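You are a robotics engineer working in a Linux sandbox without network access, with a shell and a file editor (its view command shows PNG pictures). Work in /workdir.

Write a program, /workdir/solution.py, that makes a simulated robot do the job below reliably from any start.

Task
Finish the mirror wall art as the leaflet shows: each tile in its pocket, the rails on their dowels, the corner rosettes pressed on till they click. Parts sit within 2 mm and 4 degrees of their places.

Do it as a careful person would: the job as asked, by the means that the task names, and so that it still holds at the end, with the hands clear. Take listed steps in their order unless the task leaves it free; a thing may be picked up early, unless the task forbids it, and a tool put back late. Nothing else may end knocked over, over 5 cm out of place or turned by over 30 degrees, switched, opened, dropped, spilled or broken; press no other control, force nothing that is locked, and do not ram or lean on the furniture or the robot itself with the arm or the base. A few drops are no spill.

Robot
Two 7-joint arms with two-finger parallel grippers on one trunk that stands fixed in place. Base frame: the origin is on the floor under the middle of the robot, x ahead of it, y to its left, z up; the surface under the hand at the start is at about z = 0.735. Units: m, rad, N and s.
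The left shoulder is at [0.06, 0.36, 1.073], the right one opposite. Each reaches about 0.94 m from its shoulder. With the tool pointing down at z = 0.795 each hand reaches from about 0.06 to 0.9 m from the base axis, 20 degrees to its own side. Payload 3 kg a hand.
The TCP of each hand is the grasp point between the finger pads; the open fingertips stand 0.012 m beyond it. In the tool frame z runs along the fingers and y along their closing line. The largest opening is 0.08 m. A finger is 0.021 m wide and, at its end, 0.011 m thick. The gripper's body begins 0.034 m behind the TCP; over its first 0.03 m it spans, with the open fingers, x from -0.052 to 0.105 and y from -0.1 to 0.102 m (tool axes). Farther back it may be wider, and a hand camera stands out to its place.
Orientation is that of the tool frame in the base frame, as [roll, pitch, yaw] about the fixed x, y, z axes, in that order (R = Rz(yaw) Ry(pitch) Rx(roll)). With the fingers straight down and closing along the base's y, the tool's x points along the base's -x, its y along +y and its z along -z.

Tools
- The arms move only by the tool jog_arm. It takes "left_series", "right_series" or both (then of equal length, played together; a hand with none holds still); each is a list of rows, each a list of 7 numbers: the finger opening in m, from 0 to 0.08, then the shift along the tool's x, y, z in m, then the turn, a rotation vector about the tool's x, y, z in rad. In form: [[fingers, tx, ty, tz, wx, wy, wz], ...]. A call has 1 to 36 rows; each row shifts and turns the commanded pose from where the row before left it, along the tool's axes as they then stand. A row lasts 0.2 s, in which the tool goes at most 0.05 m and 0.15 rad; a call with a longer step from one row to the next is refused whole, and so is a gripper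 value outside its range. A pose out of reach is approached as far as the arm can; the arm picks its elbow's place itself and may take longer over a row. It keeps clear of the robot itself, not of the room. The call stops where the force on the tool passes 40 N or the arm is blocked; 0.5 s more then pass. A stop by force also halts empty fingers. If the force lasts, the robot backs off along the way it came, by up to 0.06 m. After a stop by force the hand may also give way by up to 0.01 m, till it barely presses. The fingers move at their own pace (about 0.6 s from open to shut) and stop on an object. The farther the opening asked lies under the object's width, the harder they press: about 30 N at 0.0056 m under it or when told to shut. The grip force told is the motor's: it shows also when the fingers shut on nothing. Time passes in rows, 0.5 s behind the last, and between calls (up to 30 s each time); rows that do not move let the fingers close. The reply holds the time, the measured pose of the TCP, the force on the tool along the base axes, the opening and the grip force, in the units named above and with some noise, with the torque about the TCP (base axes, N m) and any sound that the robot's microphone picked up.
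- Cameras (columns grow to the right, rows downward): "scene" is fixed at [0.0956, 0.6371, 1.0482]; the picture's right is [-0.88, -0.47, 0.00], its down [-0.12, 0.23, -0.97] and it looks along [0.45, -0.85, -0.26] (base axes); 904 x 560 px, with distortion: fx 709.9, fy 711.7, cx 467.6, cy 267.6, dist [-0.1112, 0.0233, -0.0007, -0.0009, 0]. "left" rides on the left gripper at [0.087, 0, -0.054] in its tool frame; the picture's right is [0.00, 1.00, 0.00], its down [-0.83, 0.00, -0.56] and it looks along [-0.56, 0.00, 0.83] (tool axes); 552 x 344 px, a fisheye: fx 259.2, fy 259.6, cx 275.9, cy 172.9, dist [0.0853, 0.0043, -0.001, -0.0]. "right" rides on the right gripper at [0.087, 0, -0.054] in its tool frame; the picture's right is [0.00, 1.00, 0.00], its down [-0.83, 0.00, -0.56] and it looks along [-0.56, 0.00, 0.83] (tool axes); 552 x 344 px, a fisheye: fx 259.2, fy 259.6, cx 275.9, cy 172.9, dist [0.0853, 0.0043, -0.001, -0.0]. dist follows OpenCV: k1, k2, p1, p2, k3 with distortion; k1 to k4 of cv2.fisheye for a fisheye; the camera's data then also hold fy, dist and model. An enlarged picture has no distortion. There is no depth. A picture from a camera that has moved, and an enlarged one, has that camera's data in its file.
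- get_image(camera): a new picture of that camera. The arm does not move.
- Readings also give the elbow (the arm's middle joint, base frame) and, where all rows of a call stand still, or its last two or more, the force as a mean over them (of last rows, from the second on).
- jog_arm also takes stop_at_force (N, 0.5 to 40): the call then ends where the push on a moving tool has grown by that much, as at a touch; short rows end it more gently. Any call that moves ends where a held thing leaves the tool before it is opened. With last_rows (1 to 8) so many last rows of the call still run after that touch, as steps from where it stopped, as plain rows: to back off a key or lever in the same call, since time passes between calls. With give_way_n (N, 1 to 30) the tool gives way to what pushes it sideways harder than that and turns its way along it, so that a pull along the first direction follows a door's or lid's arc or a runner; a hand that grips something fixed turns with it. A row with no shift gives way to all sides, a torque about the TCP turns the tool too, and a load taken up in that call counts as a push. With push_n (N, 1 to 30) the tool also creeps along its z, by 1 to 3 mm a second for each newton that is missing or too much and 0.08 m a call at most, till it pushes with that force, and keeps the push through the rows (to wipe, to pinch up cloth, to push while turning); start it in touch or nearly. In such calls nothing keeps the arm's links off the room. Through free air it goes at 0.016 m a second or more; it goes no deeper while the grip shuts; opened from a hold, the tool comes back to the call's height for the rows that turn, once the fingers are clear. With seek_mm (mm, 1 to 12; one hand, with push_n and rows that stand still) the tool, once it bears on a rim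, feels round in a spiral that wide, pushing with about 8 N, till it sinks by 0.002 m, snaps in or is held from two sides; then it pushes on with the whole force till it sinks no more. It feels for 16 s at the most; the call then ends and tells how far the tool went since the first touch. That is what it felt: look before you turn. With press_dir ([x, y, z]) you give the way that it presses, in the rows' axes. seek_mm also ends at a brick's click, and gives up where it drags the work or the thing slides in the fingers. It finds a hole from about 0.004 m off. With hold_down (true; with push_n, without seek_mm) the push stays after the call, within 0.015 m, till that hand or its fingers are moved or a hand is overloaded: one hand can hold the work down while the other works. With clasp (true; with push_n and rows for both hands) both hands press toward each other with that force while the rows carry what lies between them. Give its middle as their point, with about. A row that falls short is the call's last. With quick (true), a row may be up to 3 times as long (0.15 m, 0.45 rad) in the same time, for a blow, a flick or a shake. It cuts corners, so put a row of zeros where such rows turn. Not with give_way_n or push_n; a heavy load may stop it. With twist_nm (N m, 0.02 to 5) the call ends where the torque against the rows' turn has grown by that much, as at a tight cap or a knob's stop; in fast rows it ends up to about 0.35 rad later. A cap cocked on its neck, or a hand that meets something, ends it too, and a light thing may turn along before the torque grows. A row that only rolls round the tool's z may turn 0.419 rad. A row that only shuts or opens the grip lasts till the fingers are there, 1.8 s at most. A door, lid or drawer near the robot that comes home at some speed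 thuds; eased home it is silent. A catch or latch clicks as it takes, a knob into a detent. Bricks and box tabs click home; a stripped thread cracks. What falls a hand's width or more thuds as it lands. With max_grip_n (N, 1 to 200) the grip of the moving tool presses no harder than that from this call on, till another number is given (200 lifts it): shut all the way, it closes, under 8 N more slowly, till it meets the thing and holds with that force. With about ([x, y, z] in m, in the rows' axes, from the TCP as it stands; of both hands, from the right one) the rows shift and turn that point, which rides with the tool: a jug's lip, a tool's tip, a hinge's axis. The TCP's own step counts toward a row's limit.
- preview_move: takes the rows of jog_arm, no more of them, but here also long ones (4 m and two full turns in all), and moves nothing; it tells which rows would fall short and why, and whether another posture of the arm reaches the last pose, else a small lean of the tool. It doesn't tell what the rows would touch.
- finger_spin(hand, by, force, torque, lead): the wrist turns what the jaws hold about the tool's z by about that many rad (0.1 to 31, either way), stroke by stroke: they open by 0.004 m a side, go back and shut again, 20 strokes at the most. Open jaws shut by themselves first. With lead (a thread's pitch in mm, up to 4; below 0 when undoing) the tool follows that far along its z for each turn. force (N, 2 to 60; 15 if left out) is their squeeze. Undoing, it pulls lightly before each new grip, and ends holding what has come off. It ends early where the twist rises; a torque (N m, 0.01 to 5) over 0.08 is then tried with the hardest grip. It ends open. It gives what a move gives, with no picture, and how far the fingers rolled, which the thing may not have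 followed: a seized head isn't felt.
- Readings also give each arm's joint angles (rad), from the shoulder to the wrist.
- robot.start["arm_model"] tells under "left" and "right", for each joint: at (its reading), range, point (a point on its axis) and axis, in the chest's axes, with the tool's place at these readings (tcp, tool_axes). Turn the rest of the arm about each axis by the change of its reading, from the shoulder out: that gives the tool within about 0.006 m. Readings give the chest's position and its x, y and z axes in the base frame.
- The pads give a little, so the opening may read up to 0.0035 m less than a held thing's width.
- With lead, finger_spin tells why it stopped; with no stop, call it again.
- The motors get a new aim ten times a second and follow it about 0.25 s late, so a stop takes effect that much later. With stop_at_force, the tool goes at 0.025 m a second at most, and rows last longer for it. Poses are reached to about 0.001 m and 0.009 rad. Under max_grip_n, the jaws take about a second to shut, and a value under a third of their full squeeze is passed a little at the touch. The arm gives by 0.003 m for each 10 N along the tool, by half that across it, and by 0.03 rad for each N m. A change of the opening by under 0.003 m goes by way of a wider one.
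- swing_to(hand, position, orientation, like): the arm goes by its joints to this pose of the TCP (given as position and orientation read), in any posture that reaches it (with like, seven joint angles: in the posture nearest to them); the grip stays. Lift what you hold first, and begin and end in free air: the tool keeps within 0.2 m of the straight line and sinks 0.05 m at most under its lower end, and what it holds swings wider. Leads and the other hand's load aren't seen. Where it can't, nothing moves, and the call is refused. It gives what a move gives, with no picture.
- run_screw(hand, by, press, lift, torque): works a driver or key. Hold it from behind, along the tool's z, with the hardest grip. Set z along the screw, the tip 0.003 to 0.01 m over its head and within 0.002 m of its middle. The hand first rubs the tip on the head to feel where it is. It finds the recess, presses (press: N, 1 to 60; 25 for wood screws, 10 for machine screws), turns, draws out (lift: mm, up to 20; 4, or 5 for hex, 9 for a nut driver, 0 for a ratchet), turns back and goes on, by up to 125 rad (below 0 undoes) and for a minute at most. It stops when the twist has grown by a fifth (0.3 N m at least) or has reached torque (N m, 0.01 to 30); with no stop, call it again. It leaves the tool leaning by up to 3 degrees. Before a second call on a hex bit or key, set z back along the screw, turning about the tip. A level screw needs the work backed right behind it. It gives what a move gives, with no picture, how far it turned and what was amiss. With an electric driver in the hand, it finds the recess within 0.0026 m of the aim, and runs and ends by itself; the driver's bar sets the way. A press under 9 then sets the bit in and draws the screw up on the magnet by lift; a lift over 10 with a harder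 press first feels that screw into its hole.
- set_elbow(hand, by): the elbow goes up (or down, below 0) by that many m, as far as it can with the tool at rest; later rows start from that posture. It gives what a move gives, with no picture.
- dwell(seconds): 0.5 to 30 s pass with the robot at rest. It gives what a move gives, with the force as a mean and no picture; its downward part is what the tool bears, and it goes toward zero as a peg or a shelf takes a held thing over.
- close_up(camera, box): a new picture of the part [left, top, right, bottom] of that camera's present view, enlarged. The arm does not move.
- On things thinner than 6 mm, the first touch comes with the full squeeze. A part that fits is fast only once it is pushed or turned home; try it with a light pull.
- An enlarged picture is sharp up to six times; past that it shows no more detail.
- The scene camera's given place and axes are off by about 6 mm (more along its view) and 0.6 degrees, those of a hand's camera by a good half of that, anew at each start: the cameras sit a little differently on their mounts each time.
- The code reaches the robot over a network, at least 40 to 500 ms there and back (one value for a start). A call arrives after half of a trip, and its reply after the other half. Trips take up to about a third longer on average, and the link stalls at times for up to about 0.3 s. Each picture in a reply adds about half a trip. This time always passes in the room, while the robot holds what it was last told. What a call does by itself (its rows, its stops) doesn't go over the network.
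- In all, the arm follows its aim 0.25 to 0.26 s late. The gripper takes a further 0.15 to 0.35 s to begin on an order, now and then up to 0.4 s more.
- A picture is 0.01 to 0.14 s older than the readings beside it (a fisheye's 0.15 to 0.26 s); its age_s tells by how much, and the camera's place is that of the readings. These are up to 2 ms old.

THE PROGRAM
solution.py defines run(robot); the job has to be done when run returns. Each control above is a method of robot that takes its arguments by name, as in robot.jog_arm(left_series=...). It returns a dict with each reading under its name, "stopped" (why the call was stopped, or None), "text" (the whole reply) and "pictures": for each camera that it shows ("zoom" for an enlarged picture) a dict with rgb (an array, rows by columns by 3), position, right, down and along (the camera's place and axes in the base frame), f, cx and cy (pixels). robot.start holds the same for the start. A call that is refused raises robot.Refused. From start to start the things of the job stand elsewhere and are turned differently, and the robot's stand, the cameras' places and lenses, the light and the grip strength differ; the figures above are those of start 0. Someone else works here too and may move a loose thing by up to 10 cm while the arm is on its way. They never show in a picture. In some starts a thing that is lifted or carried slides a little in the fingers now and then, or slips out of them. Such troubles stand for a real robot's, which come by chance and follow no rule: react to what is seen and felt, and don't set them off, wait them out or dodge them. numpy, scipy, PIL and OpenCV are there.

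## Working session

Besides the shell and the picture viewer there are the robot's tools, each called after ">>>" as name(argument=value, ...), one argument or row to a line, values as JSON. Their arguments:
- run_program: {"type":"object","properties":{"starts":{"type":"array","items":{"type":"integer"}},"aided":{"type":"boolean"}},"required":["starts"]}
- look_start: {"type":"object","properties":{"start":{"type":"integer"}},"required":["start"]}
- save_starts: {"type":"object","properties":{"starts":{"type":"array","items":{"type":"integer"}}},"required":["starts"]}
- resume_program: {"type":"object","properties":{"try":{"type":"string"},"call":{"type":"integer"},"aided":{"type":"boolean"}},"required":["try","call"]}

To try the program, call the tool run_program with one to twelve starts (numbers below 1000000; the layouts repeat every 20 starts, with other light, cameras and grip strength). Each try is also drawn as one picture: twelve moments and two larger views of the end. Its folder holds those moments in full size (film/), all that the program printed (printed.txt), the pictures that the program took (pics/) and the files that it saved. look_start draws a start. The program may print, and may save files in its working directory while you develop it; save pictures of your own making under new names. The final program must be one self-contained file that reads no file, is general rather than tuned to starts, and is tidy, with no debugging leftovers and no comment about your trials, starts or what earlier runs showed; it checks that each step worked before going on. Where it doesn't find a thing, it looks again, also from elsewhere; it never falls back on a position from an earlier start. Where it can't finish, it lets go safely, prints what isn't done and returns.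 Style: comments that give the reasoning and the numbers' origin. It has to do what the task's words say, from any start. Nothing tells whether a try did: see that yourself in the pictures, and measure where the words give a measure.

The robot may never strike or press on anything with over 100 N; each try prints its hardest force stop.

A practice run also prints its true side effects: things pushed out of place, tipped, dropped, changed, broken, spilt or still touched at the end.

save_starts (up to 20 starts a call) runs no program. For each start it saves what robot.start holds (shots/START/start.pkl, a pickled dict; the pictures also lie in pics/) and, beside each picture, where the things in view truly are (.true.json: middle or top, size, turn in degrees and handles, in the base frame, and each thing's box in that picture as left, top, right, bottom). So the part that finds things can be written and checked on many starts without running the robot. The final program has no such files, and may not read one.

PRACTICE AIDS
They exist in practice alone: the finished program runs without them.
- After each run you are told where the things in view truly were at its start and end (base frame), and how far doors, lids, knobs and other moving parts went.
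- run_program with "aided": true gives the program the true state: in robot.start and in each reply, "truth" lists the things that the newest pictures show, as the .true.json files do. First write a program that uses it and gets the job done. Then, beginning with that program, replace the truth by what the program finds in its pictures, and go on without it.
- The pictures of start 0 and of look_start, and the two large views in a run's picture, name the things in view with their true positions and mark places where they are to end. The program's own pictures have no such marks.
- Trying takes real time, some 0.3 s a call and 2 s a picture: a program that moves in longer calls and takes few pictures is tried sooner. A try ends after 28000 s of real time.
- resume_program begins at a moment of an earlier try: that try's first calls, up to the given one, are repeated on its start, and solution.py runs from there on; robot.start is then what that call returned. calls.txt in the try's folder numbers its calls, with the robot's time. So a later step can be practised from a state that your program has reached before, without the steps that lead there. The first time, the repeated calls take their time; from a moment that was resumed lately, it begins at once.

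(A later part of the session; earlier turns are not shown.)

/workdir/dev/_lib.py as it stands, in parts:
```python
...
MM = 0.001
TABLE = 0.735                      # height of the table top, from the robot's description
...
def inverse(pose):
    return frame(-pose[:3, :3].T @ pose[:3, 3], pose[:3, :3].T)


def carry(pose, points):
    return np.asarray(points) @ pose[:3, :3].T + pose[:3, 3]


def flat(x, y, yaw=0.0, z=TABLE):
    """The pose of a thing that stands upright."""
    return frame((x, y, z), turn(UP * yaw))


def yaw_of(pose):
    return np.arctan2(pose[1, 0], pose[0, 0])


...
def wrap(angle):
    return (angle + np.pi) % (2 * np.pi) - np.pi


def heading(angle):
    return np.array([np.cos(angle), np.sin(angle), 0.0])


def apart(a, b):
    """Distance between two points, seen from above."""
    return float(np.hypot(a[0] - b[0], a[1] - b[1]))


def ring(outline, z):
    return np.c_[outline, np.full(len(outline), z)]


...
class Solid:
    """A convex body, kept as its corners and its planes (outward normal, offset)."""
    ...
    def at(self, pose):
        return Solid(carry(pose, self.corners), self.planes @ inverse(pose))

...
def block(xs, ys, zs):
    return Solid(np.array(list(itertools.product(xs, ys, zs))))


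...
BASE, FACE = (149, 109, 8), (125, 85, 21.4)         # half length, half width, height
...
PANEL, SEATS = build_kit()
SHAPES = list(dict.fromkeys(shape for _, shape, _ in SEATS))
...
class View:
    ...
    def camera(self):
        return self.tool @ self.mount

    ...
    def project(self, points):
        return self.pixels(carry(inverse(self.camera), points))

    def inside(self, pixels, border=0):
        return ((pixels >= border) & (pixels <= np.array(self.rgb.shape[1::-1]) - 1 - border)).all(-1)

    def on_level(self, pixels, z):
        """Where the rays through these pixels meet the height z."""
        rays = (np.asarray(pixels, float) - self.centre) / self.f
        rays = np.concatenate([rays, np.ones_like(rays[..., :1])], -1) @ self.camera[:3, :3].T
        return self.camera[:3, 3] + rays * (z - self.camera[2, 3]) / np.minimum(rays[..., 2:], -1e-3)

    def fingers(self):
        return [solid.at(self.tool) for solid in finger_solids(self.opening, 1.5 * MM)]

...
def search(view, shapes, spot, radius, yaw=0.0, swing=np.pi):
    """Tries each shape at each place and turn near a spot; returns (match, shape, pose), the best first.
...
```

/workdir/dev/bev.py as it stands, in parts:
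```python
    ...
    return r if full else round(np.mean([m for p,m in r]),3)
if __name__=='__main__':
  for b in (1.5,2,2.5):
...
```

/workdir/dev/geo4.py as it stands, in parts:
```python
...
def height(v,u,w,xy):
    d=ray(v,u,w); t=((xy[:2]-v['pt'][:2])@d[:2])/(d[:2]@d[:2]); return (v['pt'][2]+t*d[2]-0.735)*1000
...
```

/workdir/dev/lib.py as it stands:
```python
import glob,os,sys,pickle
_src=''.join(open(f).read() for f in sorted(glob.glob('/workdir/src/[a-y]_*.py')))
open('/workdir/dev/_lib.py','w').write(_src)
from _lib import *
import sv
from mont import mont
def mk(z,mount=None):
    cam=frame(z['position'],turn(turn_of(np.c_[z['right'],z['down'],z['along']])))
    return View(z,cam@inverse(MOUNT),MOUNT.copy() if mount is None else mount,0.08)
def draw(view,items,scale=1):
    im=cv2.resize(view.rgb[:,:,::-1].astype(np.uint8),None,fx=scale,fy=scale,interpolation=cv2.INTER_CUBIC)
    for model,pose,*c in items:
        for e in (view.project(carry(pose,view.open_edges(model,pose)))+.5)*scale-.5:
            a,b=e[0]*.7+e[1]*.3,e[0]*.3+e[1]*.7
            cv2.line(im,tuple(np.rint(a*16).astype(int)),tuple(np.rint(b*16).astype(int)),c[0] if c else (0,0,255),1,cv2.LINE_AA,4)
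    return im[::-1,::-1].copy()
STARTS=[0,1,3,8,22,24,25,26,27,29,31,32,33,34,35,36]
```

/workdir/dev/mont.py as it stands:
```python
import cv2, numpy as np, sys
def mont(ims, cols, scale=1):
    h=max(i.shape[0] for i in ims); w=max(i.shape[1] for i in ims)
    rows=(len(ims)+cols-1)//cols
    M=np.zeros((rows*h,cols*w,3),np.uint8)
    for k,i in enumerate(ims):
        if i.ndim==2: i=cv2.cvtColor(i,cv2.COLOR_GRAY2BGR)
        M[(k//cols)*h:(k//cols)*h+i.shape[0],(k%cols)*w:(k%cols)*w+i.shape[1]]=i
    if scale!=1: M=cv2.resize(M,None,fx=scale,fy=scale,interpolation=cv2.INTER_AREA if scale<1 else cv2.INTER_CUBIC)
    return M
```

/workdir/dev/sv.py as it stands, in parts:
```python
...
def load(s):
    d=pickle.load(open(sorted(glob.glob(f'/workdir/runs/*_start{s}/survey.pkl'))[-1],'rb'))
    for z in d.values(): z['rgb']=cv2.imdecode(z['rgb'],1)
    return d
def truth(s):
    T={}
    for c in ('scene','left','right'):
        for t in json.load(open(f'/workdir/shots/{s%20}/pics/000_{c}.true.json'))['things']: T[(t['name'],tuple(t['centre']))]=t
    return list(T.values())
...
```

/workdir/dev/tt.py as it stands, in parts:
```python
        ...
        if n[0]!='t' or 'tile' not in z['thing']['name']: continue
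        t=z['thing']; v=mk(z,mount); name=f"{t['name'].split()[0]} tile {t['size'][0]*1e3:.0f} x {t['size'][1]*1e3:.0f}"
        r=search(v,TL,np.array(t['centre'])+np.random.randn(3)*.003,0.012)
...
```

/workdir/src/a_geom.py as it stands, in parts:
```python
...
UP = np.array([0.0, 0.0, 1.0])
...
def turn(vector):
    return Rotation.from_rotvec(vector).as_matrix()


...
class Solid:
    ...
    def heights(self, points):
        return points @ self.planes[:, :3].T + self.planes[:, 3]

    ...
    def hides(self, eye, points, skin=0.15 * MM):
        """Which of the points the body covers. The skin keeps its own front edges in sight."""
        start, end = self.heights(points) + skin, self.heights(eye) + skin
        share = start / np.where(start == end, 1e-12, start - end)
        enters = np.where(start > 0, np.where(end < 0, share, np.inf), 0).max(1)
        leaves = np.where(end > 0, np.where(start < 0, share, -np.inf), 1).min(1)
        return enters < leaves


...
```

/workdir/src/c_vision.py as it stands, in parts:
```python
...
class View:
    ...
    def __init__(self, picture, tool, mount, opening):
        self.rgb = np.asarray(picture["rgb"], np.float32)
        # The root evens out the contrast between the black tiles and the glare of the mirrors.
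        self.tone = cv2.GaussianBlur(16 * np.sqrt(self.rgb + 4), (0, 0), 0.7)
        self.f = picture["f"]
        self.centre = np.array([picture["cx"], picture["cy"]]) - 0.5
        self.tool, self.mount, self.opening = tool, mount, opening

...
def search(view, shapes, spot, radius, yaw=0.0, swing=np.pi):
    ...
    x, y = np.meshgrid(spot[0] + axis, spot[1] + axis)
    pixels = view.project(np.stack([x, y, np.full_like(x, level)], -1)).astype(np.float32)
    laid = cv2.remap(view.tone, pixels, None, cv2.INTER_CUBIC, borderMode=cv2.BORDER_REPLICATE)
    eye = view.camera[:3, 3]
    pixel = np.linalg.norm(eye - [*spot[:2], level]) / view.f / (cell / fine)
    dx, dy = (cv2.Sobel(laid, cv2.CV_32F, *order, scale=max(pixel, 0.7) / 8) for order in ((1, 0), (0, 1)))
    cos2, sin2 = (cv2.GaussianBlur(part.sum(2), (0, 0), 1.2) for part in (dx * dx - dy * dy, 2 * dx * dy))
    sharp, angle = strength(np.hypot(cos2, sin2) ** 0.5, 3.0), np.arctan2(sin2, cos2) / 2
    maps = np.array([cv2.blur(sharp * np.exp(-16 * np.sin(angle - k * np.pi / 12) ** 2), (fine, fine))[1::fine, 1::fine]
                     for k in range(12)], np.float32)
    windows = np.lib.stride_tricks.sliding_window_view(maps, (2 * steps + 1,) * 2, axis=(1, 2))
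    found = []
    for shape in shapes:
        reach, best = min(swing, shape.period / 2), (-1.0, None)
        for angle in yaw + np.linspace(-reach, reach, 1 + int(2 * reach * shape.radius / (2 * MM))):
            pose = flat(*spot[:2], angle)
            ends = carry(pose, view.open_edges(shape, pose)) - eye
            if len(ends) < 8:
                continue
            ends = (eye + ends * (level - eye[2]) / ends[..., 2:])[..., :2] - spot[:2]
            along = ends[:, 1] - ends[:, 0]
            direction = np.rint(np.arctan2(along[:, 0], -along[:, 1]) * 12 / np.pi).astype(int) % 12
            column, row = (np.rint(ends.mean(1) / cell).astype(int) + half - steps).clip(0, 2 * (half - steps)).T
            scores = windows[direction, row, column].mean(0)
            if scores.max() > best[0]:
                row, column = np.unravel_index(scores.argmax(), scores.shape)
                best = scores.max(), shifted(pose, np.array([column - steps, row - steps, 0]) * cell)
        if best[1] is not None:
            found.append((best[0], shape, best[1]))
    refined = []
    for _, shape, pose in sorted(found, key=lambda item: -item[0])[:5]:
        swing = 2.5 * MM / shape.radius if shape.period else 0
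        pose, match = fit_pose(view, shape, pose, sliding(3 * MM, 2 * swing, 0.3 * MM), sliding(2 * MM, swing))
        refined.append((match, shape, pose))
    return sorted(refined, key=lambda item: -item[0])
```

```bash
cd /workdir/src && cat > d_survey.py <<'E'

# ---------------------------------------------------------------- the table and what is on it

CELL = 1.5 * MM                                    # about one pixel of an overview
PLAN = np.stack(np.meshgrid(np.arange(0.1, 1.1, CELL), np.arange(-0.85, 0.55, CELL), [TABLE], indexing="ij"), -1)[:, :, 0]
LEAFLET = (0.42, 0.125, 0.29, 0.22)                # width, set-back and height of the top, depth of the foot
TALLEST = 40 * MM                                  # nothing loose on the table is higher than a rosette


def log_colours(view):
    return np.log(cv2.GaussianBlur(view.rgb, (0, 0), 1.0) + 6)


def blue_level(views):
    """The ratio of blue to red that parts the blue table from the warm room, for this camera and light."""
    blue = np.concatenate([(logs[..., 2] - logs[..., 0]).ravel() for logs in map(log_colours, views)]).clip(-0.35, 0.5)
    level = 0.0
    for _ in range(10):
        level = (blue[blue > level].mean() + blue[blue <= level].mean()) / 2
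    return level


def bare_table(view, level):
    """Which pixels show the bare table. Black and silver are nearly neutral, so they are
    told by their difference from the table around them."""
    logs = log_colours(view)
    bare = logs[..., 2] - logs[..., 0] > level
    for _ in range(2):
        weight = bare.astype(np.float32)
        around = cv2.blur(logs * weight[..., None], (61, 61)) / (cv2.blur(weight, (61, 61))[..., None] + 1e-6)
        off = logs - around
        bare &= (off[..., 2] - off[..., 0] > -0.09) & (np.abs(off.mean(2)) < 0.4)
    return bare


def silhouette(view, points):
    """The pixels that the hull of these points covers."""
    mask = np.zeros(view.rgb.shape[:2], np.uint8)
    pixels = view.project(points).clip(-1e4, 1e4)
    return cv2.fillConvexPoly(mask, cv2.convexHull(np.rint(pixels).astype(np.int32)), 1) > 0


def in_sight(view):
    """The pixels that the fingers leave free."""
    return ~np.any([silhouette(view, solid.corners) for solid in view.fingers()], 0)


def lay_flat(view, mask):
    """A mask of pixels as a mask on the plan of the table."""
    return cv2.remap(mask.astype(np.uint8), view.project(PLAN).astype(np.float32), None, cv2.INTER_NEAREST) > 0


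class Room:
    """The table's edges, the wall at its right end and the leaflets, from a set of overviews."""

    def __init__(self, views):
        self.level = blue_level(views)
        seen = np.any([lay_flat(view, in_sight(view)) for view in views], 0)
        bare = np.any([lay_flat(view, in_sight(view) & bare_table(view, self.level)) for view in views], 0)
        labels, _ = ndimage.label(cv2.morphologyEx(bare.astype(np.uint8), cv2.MORPH_OPEN, np.ones((3, 3))))
        sizes = np.bincount(labels[labels > 0])
        table = labels == sizes.argmax()
        # Parts hide the table's edges in places, so the outermost rows and columns count.
        self.front = np.percentile(PLAN[table.argmax(0)[table.any(0)], 0, 0], 30) - CELL / 2
        self.end = np.percentile(PLAN[0, table.argmax(1)[table.any(1)], 1], 25) - CELL / 2
        self.top = (PLAN[..., 0] > self.front) & (PLAN[..., 1] > self.end)
        self.bare, self.seen = bare & self.top, seen
        self.wall = block((-1, 2), (self.end - 0.5, self.end), (0, 2))
        self.leaflets = []

    def panel_guess(self):
        """Where a covered patch of the panel's size has bare table all round it."""
        covered = cv2.resize(np.where(self.seen & self.top, 1.0 - 2 * self.bare, 0).astype(np.float32), None,
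                             fx=0.5, fy=0.5, interpolation=cv2.INTER_AREA)
        axis = np.arange(-70, 71) * 2 * CELL
        spots = np.stack(np.meshgrid(axis, axis, [TABLE], indexing="ij"), -1)[:, :, 0]
        best = -np.inf, None
        for yaw in np.radians(np.arange(-180, 0, 3)):
            out = (np.abs(carry(inverse(flat(0, 0, yaw)), spots)[..., :2]) - np.array(BASE[:2]) * MM).max(-1)
            inner, rim = out < 0, (out > 3 * MM) & (out < 18 * MM)
            scores = cv2.filter2D(covered, -1, (inner / inner.sum() - rim / rim.sum()).astype(np.float32),
                                  borderType=cv2.BORDER_CONSTANT)
            row, column = np.unravel_index(scores.argmax(), scores.shape)
            if scores.max() > best[0]:
                best = scores.max(), flat(*PLAN[2 * row, 2 * column, :2] + CELL / 2, yaw)
        return best[1]

    def find_leaflets(self, panel):
        """A leaflet's lower edge is a long straight line with bare table before it and none behind it."""
        depth = int(0.06 / CELL)
        covered = ~self.bare & self.seen & ~near_panel(panel, PLAN, 0.03)
        behind = ndimage.minimum_filter1d(covered | ~self.seen, depth, axis=0, origin=-(depth // 2))
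        points = PLAN[1:][behind[1:] & covered[1:] & self.bare[:-1]]
        self.leaflets, (width, back, height, foot) = [], LEAFLET
        while len(points):
            votes = []
            for yaw in np.radians(np.arange(-25, 25, 0.25)):
                offsets = np.sort(points @ heading(yaw))
                counts = np.searchsorted(offsets, offsets + 3 * CELL) - np.arange(len(offsets))
                votes.append((counts.max(), yaw, offsets[counts.argmax()] + 1.5 * CELL))
            count, yaw, offset = max(votes)
            if count * CELL < 0.08:
                break
            edge = flat(*(offset * heading(yaw))[:2], yaw)
            local = carry(inverse(edge), points)
            on_line = np.flatnonzero(np.abs(local[:, 0]) < 3 * CELL)
            on_line = on_line[local[on_line, 1].argsort()]
            run = max(np.split(on_line, np.flatnonzero(np.diff(local[on_line, 1]) > 0.05) + 1), key=len)
            ends = local[run[[0, -1]], 1]
            points = np.delete(points, run, 0)
            if len(run) * CELL < 0.08:
                continue
            # What is missing of its width lies at the end that is out of sight, or else at either.
            hidden = np.array([not self.has(self.seen, carry(edge, (0, end + side * 0.02, 0)))
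                               for end, side in zip(ends, (-1, 1))])
            missing = max(0.0, width - (ends[1] - ends[0]))
            ends += np.array([-1, 1]) * (missing * hidden if hidden.any() else min(missing, 0.04))
            corners = [(x, y, z) for y in ends for x, z in ((-2 * MM, 0), (back, height), (foot, height), (foot, 0))]
            self.leaflets.append(Solid(carry(edge, corners)))

    @staticmethod
    def has(mask, points):
        """Looks points up in a mask on the plan."""
        cells = np.rint((np.asarray(points)[..., :2] - PLAN[0, 0, :2]) / CELL).astype(int)
        cells = cells.clip(0, np.array(mask.shape) - 1)
        return mask[cells[..., 0], cells[..., 1]]


def near_panel(panel, points, margin):
    return (np.abs(carry(inverse(panel), points)[..., :2]) < np.array(BASE[:2]) * MM + margin).all(-1)


class Thing:
    """Something loose on the table. Its shape is a guess until a close look has made it sure."""

    def __init__(self, spot, guesses, solids=None):
        self.spot, self.guesses, self.sure, self.looks = np.asarray(spot), guesses, False, 0
        self.match, self.shape, self.pose = guesses[0] if guesses else (0.0, None, None)
        self.solids = solids or [solid.at(self.pose) for solid in self.shape.solids]


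def colour_odds(view, shape, pose):
    """What the colour takes off a match. The mirror tops may show anything, so it counts only mildly."""
    logs, corners = log_colours(view), carry(pose, shape.corners)
    inner = silhouette(view, corners)
    around = silhouette(view, corners.mean(0) + 1.8 * (corners - corners.mean(0))) & ~inner
    if inner.sum() < 20 or around.sum() < 20:
        return 0.0
    off = logs[inner] - np.median(logs[around], 0)
    gold = np.clip((-np.percentile(off[:, 2] - off[:, 0], 10) - 0.45) / 0.2, 0, 1)
    dark = np.clip((-np.percentile(off.mean(1), 35) - 0.1) / 0.4, 0, 1)
    return {"gold": 0.15 * (1 - gold), "black": 0.15 * gold + 0.08 * (1 - dark),
            "silver": 0.15 * gold + 0.08 * dark}[shape.colour]


def identify(view, shapes, spot, radius, yaw=0.0, swing=np.pi):
    """The likeliest shapes and poses of the thing near a spot, as (match, shape, pose)."""
    found = []
    for _, group in itertools.groupby(shapes, lambda shape: shape.kind):
        found += search(view, list(group), spot, radius, yaw, swing)
    return sorted([(match - colour_odds(view, shape, pose), shape, pose) for match, shape, pose in found],
                  key=lambda item: -item[0])


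def find_things(views, room, panel, shapes, known=()):
    """Explains every patch of the overviews that is not bare table, the best seen first."""
    patches = []
    for view in views:
        spots = view.on_level(np.indices(view.rgb.shape[1::-1]).T, TABLE)
        free = in_sight(view) & (spots[..., 0] > room.front + 2 * MM) & (spots[..., 1] > room.end + 2 * MM)
        for solid in room.leaflets + [solid.at(panel) for solid in PANEL.solids]:
            free &= ~ndimage.binary_dilation(silhouette(view, solid.corners), iterations=3)
        mask = ndimage.binary_fill_holes(free & ~bare_table(view, room.level))
        mask = cv2.morphologyEx(mask.astype(np.uint8), cv2.MORPH_OPEN, np.ones((5, 5)))
        labels, count = ndimage.label(mask)
        cut = ndimage.binary_dilation(~in_sight(view), iterations=3, border_value=1)
        for label in range(1, count + 1):
            patch = labels == label
            slant = apart(spots[patch].mean(0), view.camera[:3, 3])
            patches.append((slant + (patch & cut).any(), view, patch))
    things = list(known)
    for _, view, patch in sorted(patches, key=lambda item: item[0]):
        for _ in range(4):
            for thing in things:
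                if view.inside(view.project(thing.spot), -150):
                    outline = silhouette(view, np.vstack([solid.corners for solid in thing.solids]))
                    patch = patch & (cv2.dilate(outline.astype(np.uint8), np.ones((9, 9))) == 0)
            labels, count = ndimage.label(cv2.morphologyEx(patch.astype(np.uint8), cv2.MORPH_OPEN, np.ones((7, 7))))
            if not count:
                break
            pixels = np.argwhere(labels == np.bincount(labels[labels > 0]).argmax())[:, ::-1]
            points = view.on_level(pixels, TABLE + 10 * MM)
            area = len(pixels) * (np.linalg.norm(points.mean(0) - view.camera[:3, 3]) / view.f) ** 2
            if area < 250 * MM ** 2:               # a third of the smallest tile
                break
            things.append(explain(view, points, shapes))
    return things


def explain(view, points, shapes):
    """The thing that makes a patch; points are the patch's pixels at a part's mean height."""
    middle, (_, axes) = points.mean(0), np.linalg.eigh(np.cov(points[:, :2].T))
    width, length = np.ptp(points[:, :2] @ axes, axis=0)
    rails = [shape for shape in shapes if shape.kind == "rail"]
    if length > 0.11 and rails:
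        radius = 12 * MM + max(0.0, width - 0.03) / 2
        guesses = identify(view, rails, middle, radius, np.arctan2(axes[1, 1], axes[0, 1]), 0.06 + max(0.0, width - 0.03) / length)
    else:
        guesses = identify(view, [shape for shape in shapes if shape.kind != "rail"], middle, min(12 * MM + max(0.0, length - 0.07) / 2, 0.04))
    if guesses and guesses[0][0] > 0.45:
        return Thing(guesses[0][2][:3, 3], guesses)
    hull = points[ConvexHull(points[:, :2]).vertices, :2]
    return Thing(middle, guesses, [Solid(np.vstack([ring(hull, TABLE), ring(hull, TABLE + TALLEST)]))])

E
cd ../dev && cat > st.py <<'E'
from lib import *
import time
CAL=pickle.load(open('cal.pkl','rb'))
def tname(t):
    if 'tile' in t['name']: return f"{t['name'].split()[0]} tile {t['size'][0]*1e3:.0f} x {t['size'][1]*1e3:.0f}"
    if 'rail' in t['name']: return t['name'].split()[0]+' rail'
    return 'rosette' if 'rosette' in t['name'] else t['name']
def px(P): return np.rint(np.c_[(0.55-P[:,1])/CELL,(1.1-P[:,0])/CELL]).astype(np.int32)
def plan_picture(room,panel,things):
    im=np.zeros(room.bare.shape+(3,),np.uint8); im[room.seen]=60; im[room.bare]=(140,110,80); im=im[::-1,::-1].copy()
    for so in room.leaflets+[room.wall]+[x.at(panel) for x in PANEL.solids]: cv2.polylines(im,[cv2.convexHull(px(so.corners))],True,(0,255,255))
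    for t in things:
        for so in t.solids: cv2.polylines(im,[cv2.convexHull(px(so.corners))],True,(0,255,0) if t.match>.45 else (0,0,255))
        nm=t.shape.name.replace(' tile ','').split(' x')[0] if t.shape else '?'
        cv2.putText(im,f"{nm[0]}{nm[-2:]} {t.match*100:.0f}",tuple(px(t.spot[None])[0]+[-20,-14]),0,.4,(255,255,255))
    return im[80:620]
if __name__=='__main__':
  ims=[]
  for s in map(int,sys.argv[1:]):
    d=sv.load(s); mount,panel=CAL[s]; t0=time.time()
    V=[mk(d[f's{k}'],mount if d[f's{k}']['hand']=='right' else None) for k in range(6)]
    room=Room(V); g=room.panel_guess(); room.find_leaflets(panel); t1=time.time()
    th=find_things(V,room,panel,SHAPES)
    o=[]
    for t in sv.truth(s):
        if 'panel' in t['name']: continue
        k=min(th,key=lambda x:apart(x.spot,t['centre'])); e=apart(k.spot,t['centre'])
        if e>0.008 or not k.shape or k.shape.name!=tname(t): o.append(f"{tname(t)}: {e*1e3:.0f}mm {[(round(m,2),sh.name) for m,sh,_ in k.guesses[:3]]}")
    print(s,'front %.3f end %.3f level %.2f'%(room.front,room.end,room.level),'panel err',round(apart(g[:3,3],panel[:3,3])*1e3,1),round(np.degrees(wrap(2*(yaw_of(g)-yaw_of(panel)))/2),1),len(th),round(t1-t0,1),round(time.time()-t1,1)); [print('    ',x) for x in o]
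    ims.append(plan_picture(room,panel,th))
  cv2.imwrite('t.png',mont(ims,2))
E
python3 st.py 22 24 26 27
```

```text
22 front 0.360 end -0.638 level 0.04 panel err 0.7 1.0 31 2.6 31.3
24 front 0.212 end -0.638 level -0.04 panel err 2.3 -0.2 35 1.8 32.2
     silver tile 57 x 20: 7mm [(np.float32(0.63), 'silver tile 53 x 30'), (np.float32(0.61), 'silver tile 57 x 20'), (np.float32(0.51), 'black tile 40 x 20')]
     silver tile 50 x 30: 8mm [(np.float32(0.7), 'silver tile 50 x 30'), (np.float32(0.67), 'silver tile 53 x 30'), (np.float32(0.49), 'black tile 61 x 30')]
26 front 0.210 end -0.588 level -0.05 panel err 2.7 1.5 31 2.1 29.8
     gold tile 60 x 30: 2mm [(np.float32(0.57), 'black tile 61 x 30'), (np.float32(0.55), 'silver tile 50 x 30'), (np.float32(0.48), 'gold tile 60 x 30')]
     black tile 61 x 30: 4mm [(np.float32(0.65), 'silver tile 53 x 30'), (np.float32(0.65), 'silver tile 50 x 30'), (np.float32(0.64), 'black tile 55 x 24')]
27 front 0.261 end -0.638 level -0.05 panel err 1.1 -0.5 31 1.9 30.4
```

View /workdir/dev/t.png

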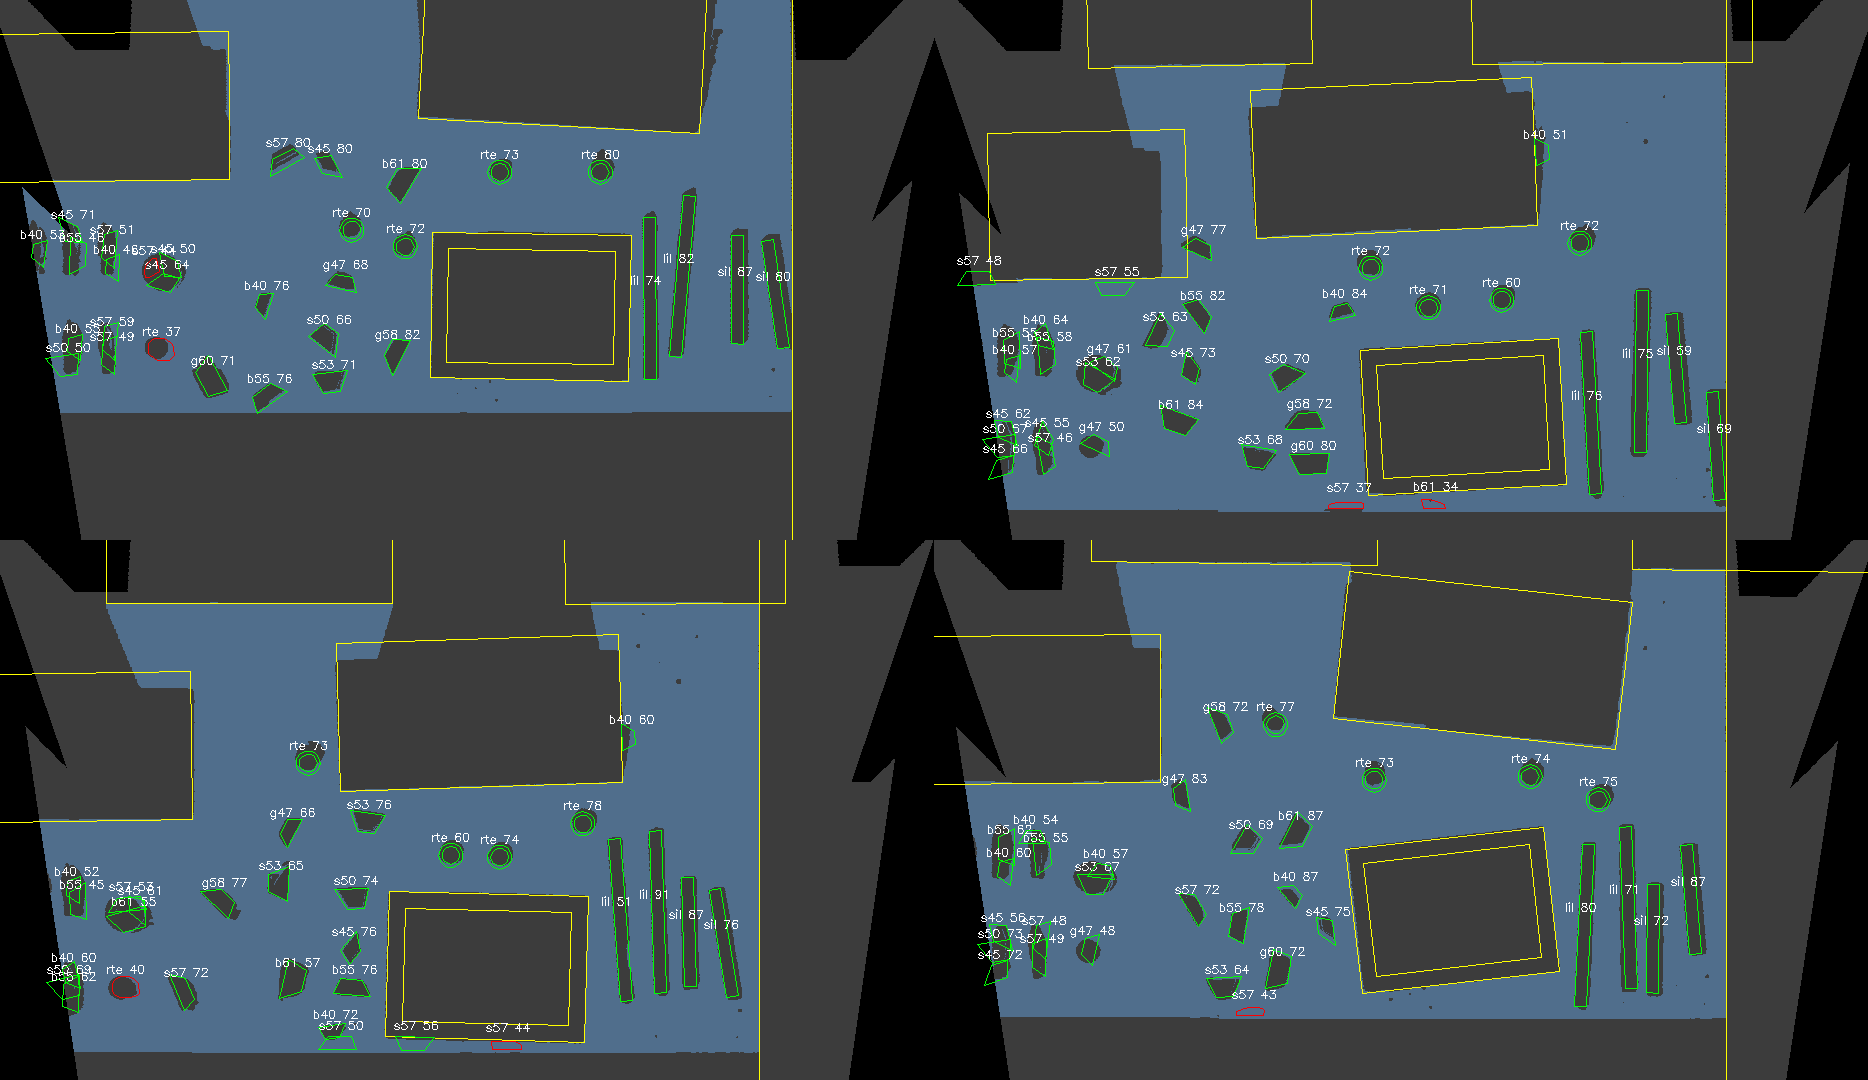

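```bash
cd /workdir/src && python3 - <<'E'
s=open('d_survey.py').read()
s=s.replace('''def log_colours(view):
    return np.log(cv2.GaussianBlur(view.rgb, (0, 0), 1.0) + 6)


''','')
s=s.replace("[(logs[..., 2] - logs[..., 0]).ravel() for logs in map(log_colours, views)]","[(view.logs[..., 2] - view.logs[..., 0]).ravel() for view in views]")
s=s.replace("logs = log_colours(view)\n","logs = view.logs\n").replace("logs, corners = log_colours(view), carry","logs, corners = view.logs, carry")
i=s.index("def explain(")
s=s[:i]+'''def explain(view, patch, shapes):
    """The thing that makes a patch of pixels, or the best part of it."""
    points = view.on_level(np.argwhere(patch)[:, ::-1], TABLE + 10 * MM)
    middle, (_, axes) = points.mean(0), np.linalg.eigh(np.cov(points[:, :2].T))
    width, length = np.ptp(points[:, :2] @ axes, axis=0)
    rails = [shape for shape in shapes if shape.kind == "rail"]
    if length > 0.12 and rails:
        extra = max(0.0, width - 0.03)             # two rails may have run together
        guesses = identify(view, rails, middle, 12 * MM + extra / 2, np.arctan2(*axes[::-1, 1]), 0.06 + extra / length)
    else:
        radius = min(10 * MM + max(0.0, length - 0.07) / 2, 0.04)
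        guesses = identify(view, [shape for shape in shapes if shape.kind != "rail"], middle, radius)

    def overlap(shape, pose):
        outline = silhouette(view, carry(pose, shape.corners))
        return (outline & patch).sum() / (outline | patch).sum()

    # The other kit's parts match some edges of ours, but not their whole outline.
    guesses = sorted([(match - 0.5 * max(0.0, 0.75 - overlap(shape, pose)), shape, pose)
                      for match, shape, pose in guesses], key=lambda item: -item[0])
    if guesses and guesses[0][0] > 0.55:
        return Thing(guesses[0][2][:3, 3], guesses)
    hull = points[ConvexHull(points[:, :2]).vertices, :2]
    return Thing(middle, guesses, [Solid(np.vstack([ring(hull, TABLE), ring(hull, TABLE + TALLEST)]))])

'''
s=s.replace('''            pixels = np.argwhere(labels == np.bincount(labels[labels > 0]).argmax())[:, ::-1]
            points = view.on_level(pixels, TABLE + 10 * MM)
            area = len(pixels) * (np.linalg.norm(points.mean(0) - view.camera[:3, 3]) / view.f) ** 2
            if area < 250 * MM ** 2:               # a third of the smallest tile
                break
            things.append(explain(view, points, shapes))''','''            largest = labels == np.bincount(labels[labels > 0]).argmax()
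            if largest.sum() * ((view.camera[2, 3] - TABLE) / view.f) ** 2 < 250 * MM ** 2:   # under half the least tile
                break
            things.append(explain(view, largest, shapes))''')
open('d_survey.py','w').write(s)
s=open('c_vision.py').read()
s=s.replace("        self.f = picture","        self.logs = np.log(cv2.GaussianBlur(self.rgb, (0, 0), 1.0) + 6)\n        self.f = picture")
open('c_vision.py','w').write(s)
E
cd ../dev && python3 -m cProfile -s cumtime st.py 22 | head -40
```

```text
22 front 0.360 end -0.638 level 0.04 panel err 0.7 1.0 25 2.2 27.0
         3269520 function calls (3251729 primitive calls) in 30.421 seconds

   Ordered by: cumulative time

   ncalls  tottime  percall  cumtime  percall filename:lineno(function)
    530/1    0.007    0.000   30.422   30.422 {built-in method builtins.exec}
        1    0.004    0.004   30.422   30.422 st.py:1(<module>)
        1    0.206    0.206   27.030   27.030 _lib.py:588(find_things)
       25    0.008    0.000   25.085    1.003 _lib.py:621(explain)
       25    0.015    0.001   24.920    0.997 _lib.py:579(identify)
       46    4.265    0.093   24.432    0.531 _lib.py:382(search)
    20686    0.915    0.000   10.417    0.001 _lib.py:271(open_edges)
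   111329    4.166    0.000    4.196    0.000 _lib.py:41(carry)
    24168    0.091    0.000    4.098    0.000 _lib.py:256(project)
   200505    3.864    0.000    3.864    0.000 {method 'reduce' of 'numpy.ufunc' objects}
    63567    0.107    0.000    2.991    0.000 {method 'mean' of 'numpy.ndarray' objects}
    21038    1.866    0.000    2.985    0.000 _lib.py:122(hides)
    63701    0.789    0.000    2.890    0.000 _methods.py:117(_mean)
       72    0.005    0.000    2.229    0.031 __init__.py:1(<module>)
      134    0.075    0.001    1.953    0.015 _lib.py:297(fit_pose)
    27920    1.666    0.000    1.666    0.000 _lib.py:252(pixels)
      536    0.135    0.000    1.299    0.002 _lib.py:309(measure)
    20652    0.131    0.000    1.064    0.000 _lib.py:45(flat)
        1    0.007    0.007    1.008    1.008 _lib.py:479(__init__)
    45500    0.473    0.000    0.993    0.000 _lib.py:37(inverse)
        1    0.043    0.043    0.979    0.979 _lib.py:494(panel_guess)
    651/1    0.005    0.000    0.954    0.954 <frozen importlib._bootstrap>:1349(_find_and_load)
    649/1    0.004    0.000    0.954    0.954 <frozen importlib._bootstrap>:1304(_find_and_load_unlocked)
    622/1    0.003    0.000    0.954    0.954 <frozen importlib._bootstrap>:911(_load_unlocked)
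    509/1    0.002    0.000    0.954    0.954 <frozen importlib._bootstrap_external>:1017(exec_module)
   1535/3    0.003    0.000    0.954    0.318 <frozen importlib._bootstrap>:480(_call_with_frames_removed)
        1    0.000    0.000    0.953    0.953 lib.py:1(<module>)
        1    0.001    0.001    0.924    0.924 _lib.py:1(<module>)
    71635    0.348    0.000    0.916    0.000 _lib.py:17(frame)
      138    0.002    0.000    0.888    0.006 _lib.py:398(<genexpr>)
     1223    0.004    0.000    0.860    0.001 {method 'sum' of 'numpy.ndarray' objects}
     1223    0.002    0.000    0.857    0.001 _methods.py:49(_sum)
    21126    0.153    0.000    0.848    0.000 _lib.py:112(at)
    22356    0.478    0.000    0.841    0.000 _lib.py:259(inside)
```

```bash
cd /workdir/src && python3 - <<'E'
s=open('a_geom.py').read()
s=s.replace('''        start, end = self.heights(points) + skin, self.heights(eye) + skin
''','''        start, end = self.heights(points) + skin, self.heights(eye)[..., None, :] + skin
''').replace("np.inf), 0).max(1)","np.inf), 0).max(-1)").replace("-np.inf), 1).min(1)","-np.inf), 1).min(-1)")
open('a_geom.py','w').write(s)
s=open('c_vision.py').read()
i=s.index("        reach, best = min(swing"); j=s.index("    refined = []")
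s=s[:i]+'''        reach = min(swing, shape.period / 2)
        yaws = yaw + np.linspace(-reach, reach, 1 + int(2 * reach * shape.radius / (2 * MM)))
        axes, lever = turn(yaws[:, None] * UP), np.array([*spot[:2], TABLE]) - eye
        hidden = np.any([solid.hides(-lever @ axes, shape.edges.mean(1)) for solid in shape.solids], 0)
        ends = np.einsum("yij,epj->yepi", axes, shape.edges) + lever
        ends = ends[..., :2] * (level - eye[2]) / ends[..., 2:] - lever[:2]
        along = ends[:, :, 1] - ends[:, :, 0]
        directions = np.rint(np.arctan2(along[..., 0], -along[..., 1]) * 12 / np.pi).astype(int) % 12
        cells = (np.rint(ends.mean(2) / cell).astype(int) + half - steps).clip(0, 2 * (half - steps))
        scores = np.array([windows[directions[k, seen], cells[k, seen, 1], cells[k, seen, 0]].mean(0)
                           for k, seen in enumerate(~hidden)])
        k, row, column = np.unravel_index(scores.argmax(), scores.shape)
        found.append((scores.max(), shape, flat(*(spot[:2] + (np.array([column, row]) - steps) * cell), yaws[k])))
'''+s[j:]
s=s.replace("    maps = np.array([cv2.blur(sharp * np.exp(-16 * np.sin(angle - k * np.pi / 12) ** 2), (fine, fine))[1::fine, 1::fine]\n                     for k in range(12)], np.float32)\n",
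"    maps = np.array([cv2.resize(sharp * np.exp(-16 * np.sin(angle - k * np.pi / 12) ** 2), (2 * half + 1,) * 2,\n                                interpolation=cv2.INTER_AREA) for k in range(12)], np.float32)\n")
open('c_vision.py','w').write(s)
E
cd ../dev && python3 st.py 22 24 26 27 25 29 31 32 33 34 35 36 0 1 3 8 2>&1 | sed 's/np.float[0-9]*//g'
```

```text
22 front 0.360 end -0.638 level 0.04 panel err 0.7 1.0 25 2.0 13.1
24 front 0.212 end -0.638 level -0.04 panel err 2.3 -0.2 30 2.0 14.0
     silver tile 57 x 20: 7mm [((0.61), 'silver tile 53 x 30'), ((0.61), 'silver tile 57 x 20'), ((0.45), 'gold tile 47 x 20')]
     silver tile 50 x 30: 8mm [((0.7), 'silver tile 50 x 30'), ((0.67), 'silver tile 53 x 30'), ((0.47), 'black tile 61 x 30')]
26 front 0.210 end -0.588 level -0.05 panel err 2.7 1.5 25 1.7 12.3
     gold tile 60 x 30: 1mm [((0.49), 'black tile 61 x 30'), ((0.42), 'gold tile 60 x 30'), ((0.41), 'silver tile 50 x 30')]
     black tile 61 x 30: 4mm [((0.64), 'silver tile 53 x 30'), ((0.64), 'black tile 55 x 24'), ((0.63), 'silver tile 50 x 30')]
27 front 0.261 end -0.638 level -0.05 panel err 1.1 -0.5 27 2.6 20.0
25 front 0.360 end -0.638 level 0.03 panel err 2.4 -0.1 26 2.7 17.0
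29 front 0.159 end -0.638 level 0.07 panel err 1.0 -0.3 31 2.5 20.6
     gold tile 60 x 30: 9mm [((0.59), 'gold tile 60 x 30'), ((0.38), 'silver tile 50 x 30'), ((0.34), 'black tile 61 x 30')]
31 front 0.207 end -0.590 level 0.00 panel err 4.0 0.4 26 2.2 15.3
     silver tile 50 x 30: 8mm [((0.73), 'silver tile 50 x 30'), ((0.65), 'silver tile 53 x 30'), ((0.53), 'black tile 61 x 30')]
     long rail: 9mm [((0.52), 'long rail'), ((0.29), 'short rail')]
32 front 0.209 end -0.590 level -0.07 panel err 1.3 1.0 27 2.2 15.0
     gold tile 47 x 20: 11mm [((0.66), 'gold tile 47 x 20'), ((0.39), 'silver tile 45 x 24'), ((0.39), 'black tile 40 x 20')]
     silver tile 57 x 20: 12mm [((0.53), 'silver tile 57 x 20'), ((0.34), 'black tile 55 x 24'), ((0.32), 'black tile 40 x 20')]
     gold tile 60 x 30: 13mm [((0.7), 'gold tile 60 x 30'), ((0.48), 'silver tile 53 x 30'), ((0.45), 'black tile 61 x 30')]
     silver tile 50 x 30: 10mm [((0.76), 'silver tile 50 x 30'), ((0.68), 'silver tile 53 x 30'), ((0.47), 'black tile 61 x 30')]
     black tile 61 x 30: 11mm [((0.65), 'black tile 61 x 30'), ((0.64), 'silver tile 50 x 30'), ((0.64), 'silver tile 53 x 30')]
     silver tile 45 x 24: 12mm [((0.65), 'silver tile 45 x 24'), ((0.54), 'black tile 40 x 20'), ((0.4), 'gold tile 47 x 20')]
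     gold tile 58 x 24: 13mm [((0.72), 'gold tile 58 x 24'), ((0.69), 'gold tile 47 x 20'), ((0.58), 'silver tile 57 x 20')]
33 front 0.210 end -0.588 level 0.00 panel err 2.3 -0.1 23 2.1 10.8
34 front 0.210 end -0.588 level 0.01 panel err 2.9 0.2 28 1.8 15.2
35 front 0.261 end -0.639 level 0.01 panel err 1.3 1.2 25 1.8 12.0
     gold tile 60 x 30: 6mm [((0.55), 'black tile 61 x 30'), ((0.48), 'silver tile 50 x 30'), ((0.46), 'gold tile 60 x 30')]
     gold tile 58 x 24: 2mm [((0.58), 'silver tile 57 x 20'), ((0.45), 'gold tile 58 x 24'), ((0.37), 'black tile 55 x 24')]
36 front 0.311 end -0.687 level -0.03 panel err 0.7 1.5 26 1.8 14.1
     gold tile 47 x 20: 5mm [((0.37), 'black tile 40 x 20'), ((0.27), 'gold tile 47 x 20'), ((0.26), 'silver tile 57 x 20')]
     black tile 55 x 24: 5mm [((0.66), 'silver tile 53 x 30'), ((0.63), 'black tile 55 x 24'), ((0.5), 'gold tile 58 x 24')]
     long rail: 19mm [((0.54), 'long rail'), ((0.35), 'short rail')]
     long rail: 21mm [((0.54), 'long rail'), ((0.35), 'short rail')]
0 front 0.309 end -0.639 level 0.08 panel err 3.1 0.6 24 2.0 13.2
1 front 0.260 end -0.689 level 0.09 panel err 1.8 -0.0 32 1.8 16.9
     silver tile 50 x 30: 10mm [((0.47), 'silver tile 50 x 30'), ((0.47), 'silver tile 53 x 30'), ((0.28), 'black tile 61 x 30')]
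     silver tile 45 x 24: 8mm [((0.69), 'silver tile 45 x 24'), ((0.44), 'silver tile 57 x 20'), ((0.41), 'black tile 40 x 20')]
3 front 0.360 end -0.639 level -0.02 panel err 1.2 0.6 23 1.9 12.9
     silver tile 53 x 30: 4mm [((0.66), 'silver tile 50 x 30'), ((0.65), 'silver tile 53 x 30'), ((0.49), 'black tile 55 x 24')]
8 front 0.407 end -0.687 level -0.05 panel err 1.6 1.0 29 1.9 17.8
     gold tile 58 x 24: 2mm [((0.47), 'silver tile 57 x 20'), ((0.4), 'gold tile 58 x 24'), ((0.34), 'gold tile 47 x 20')]
```

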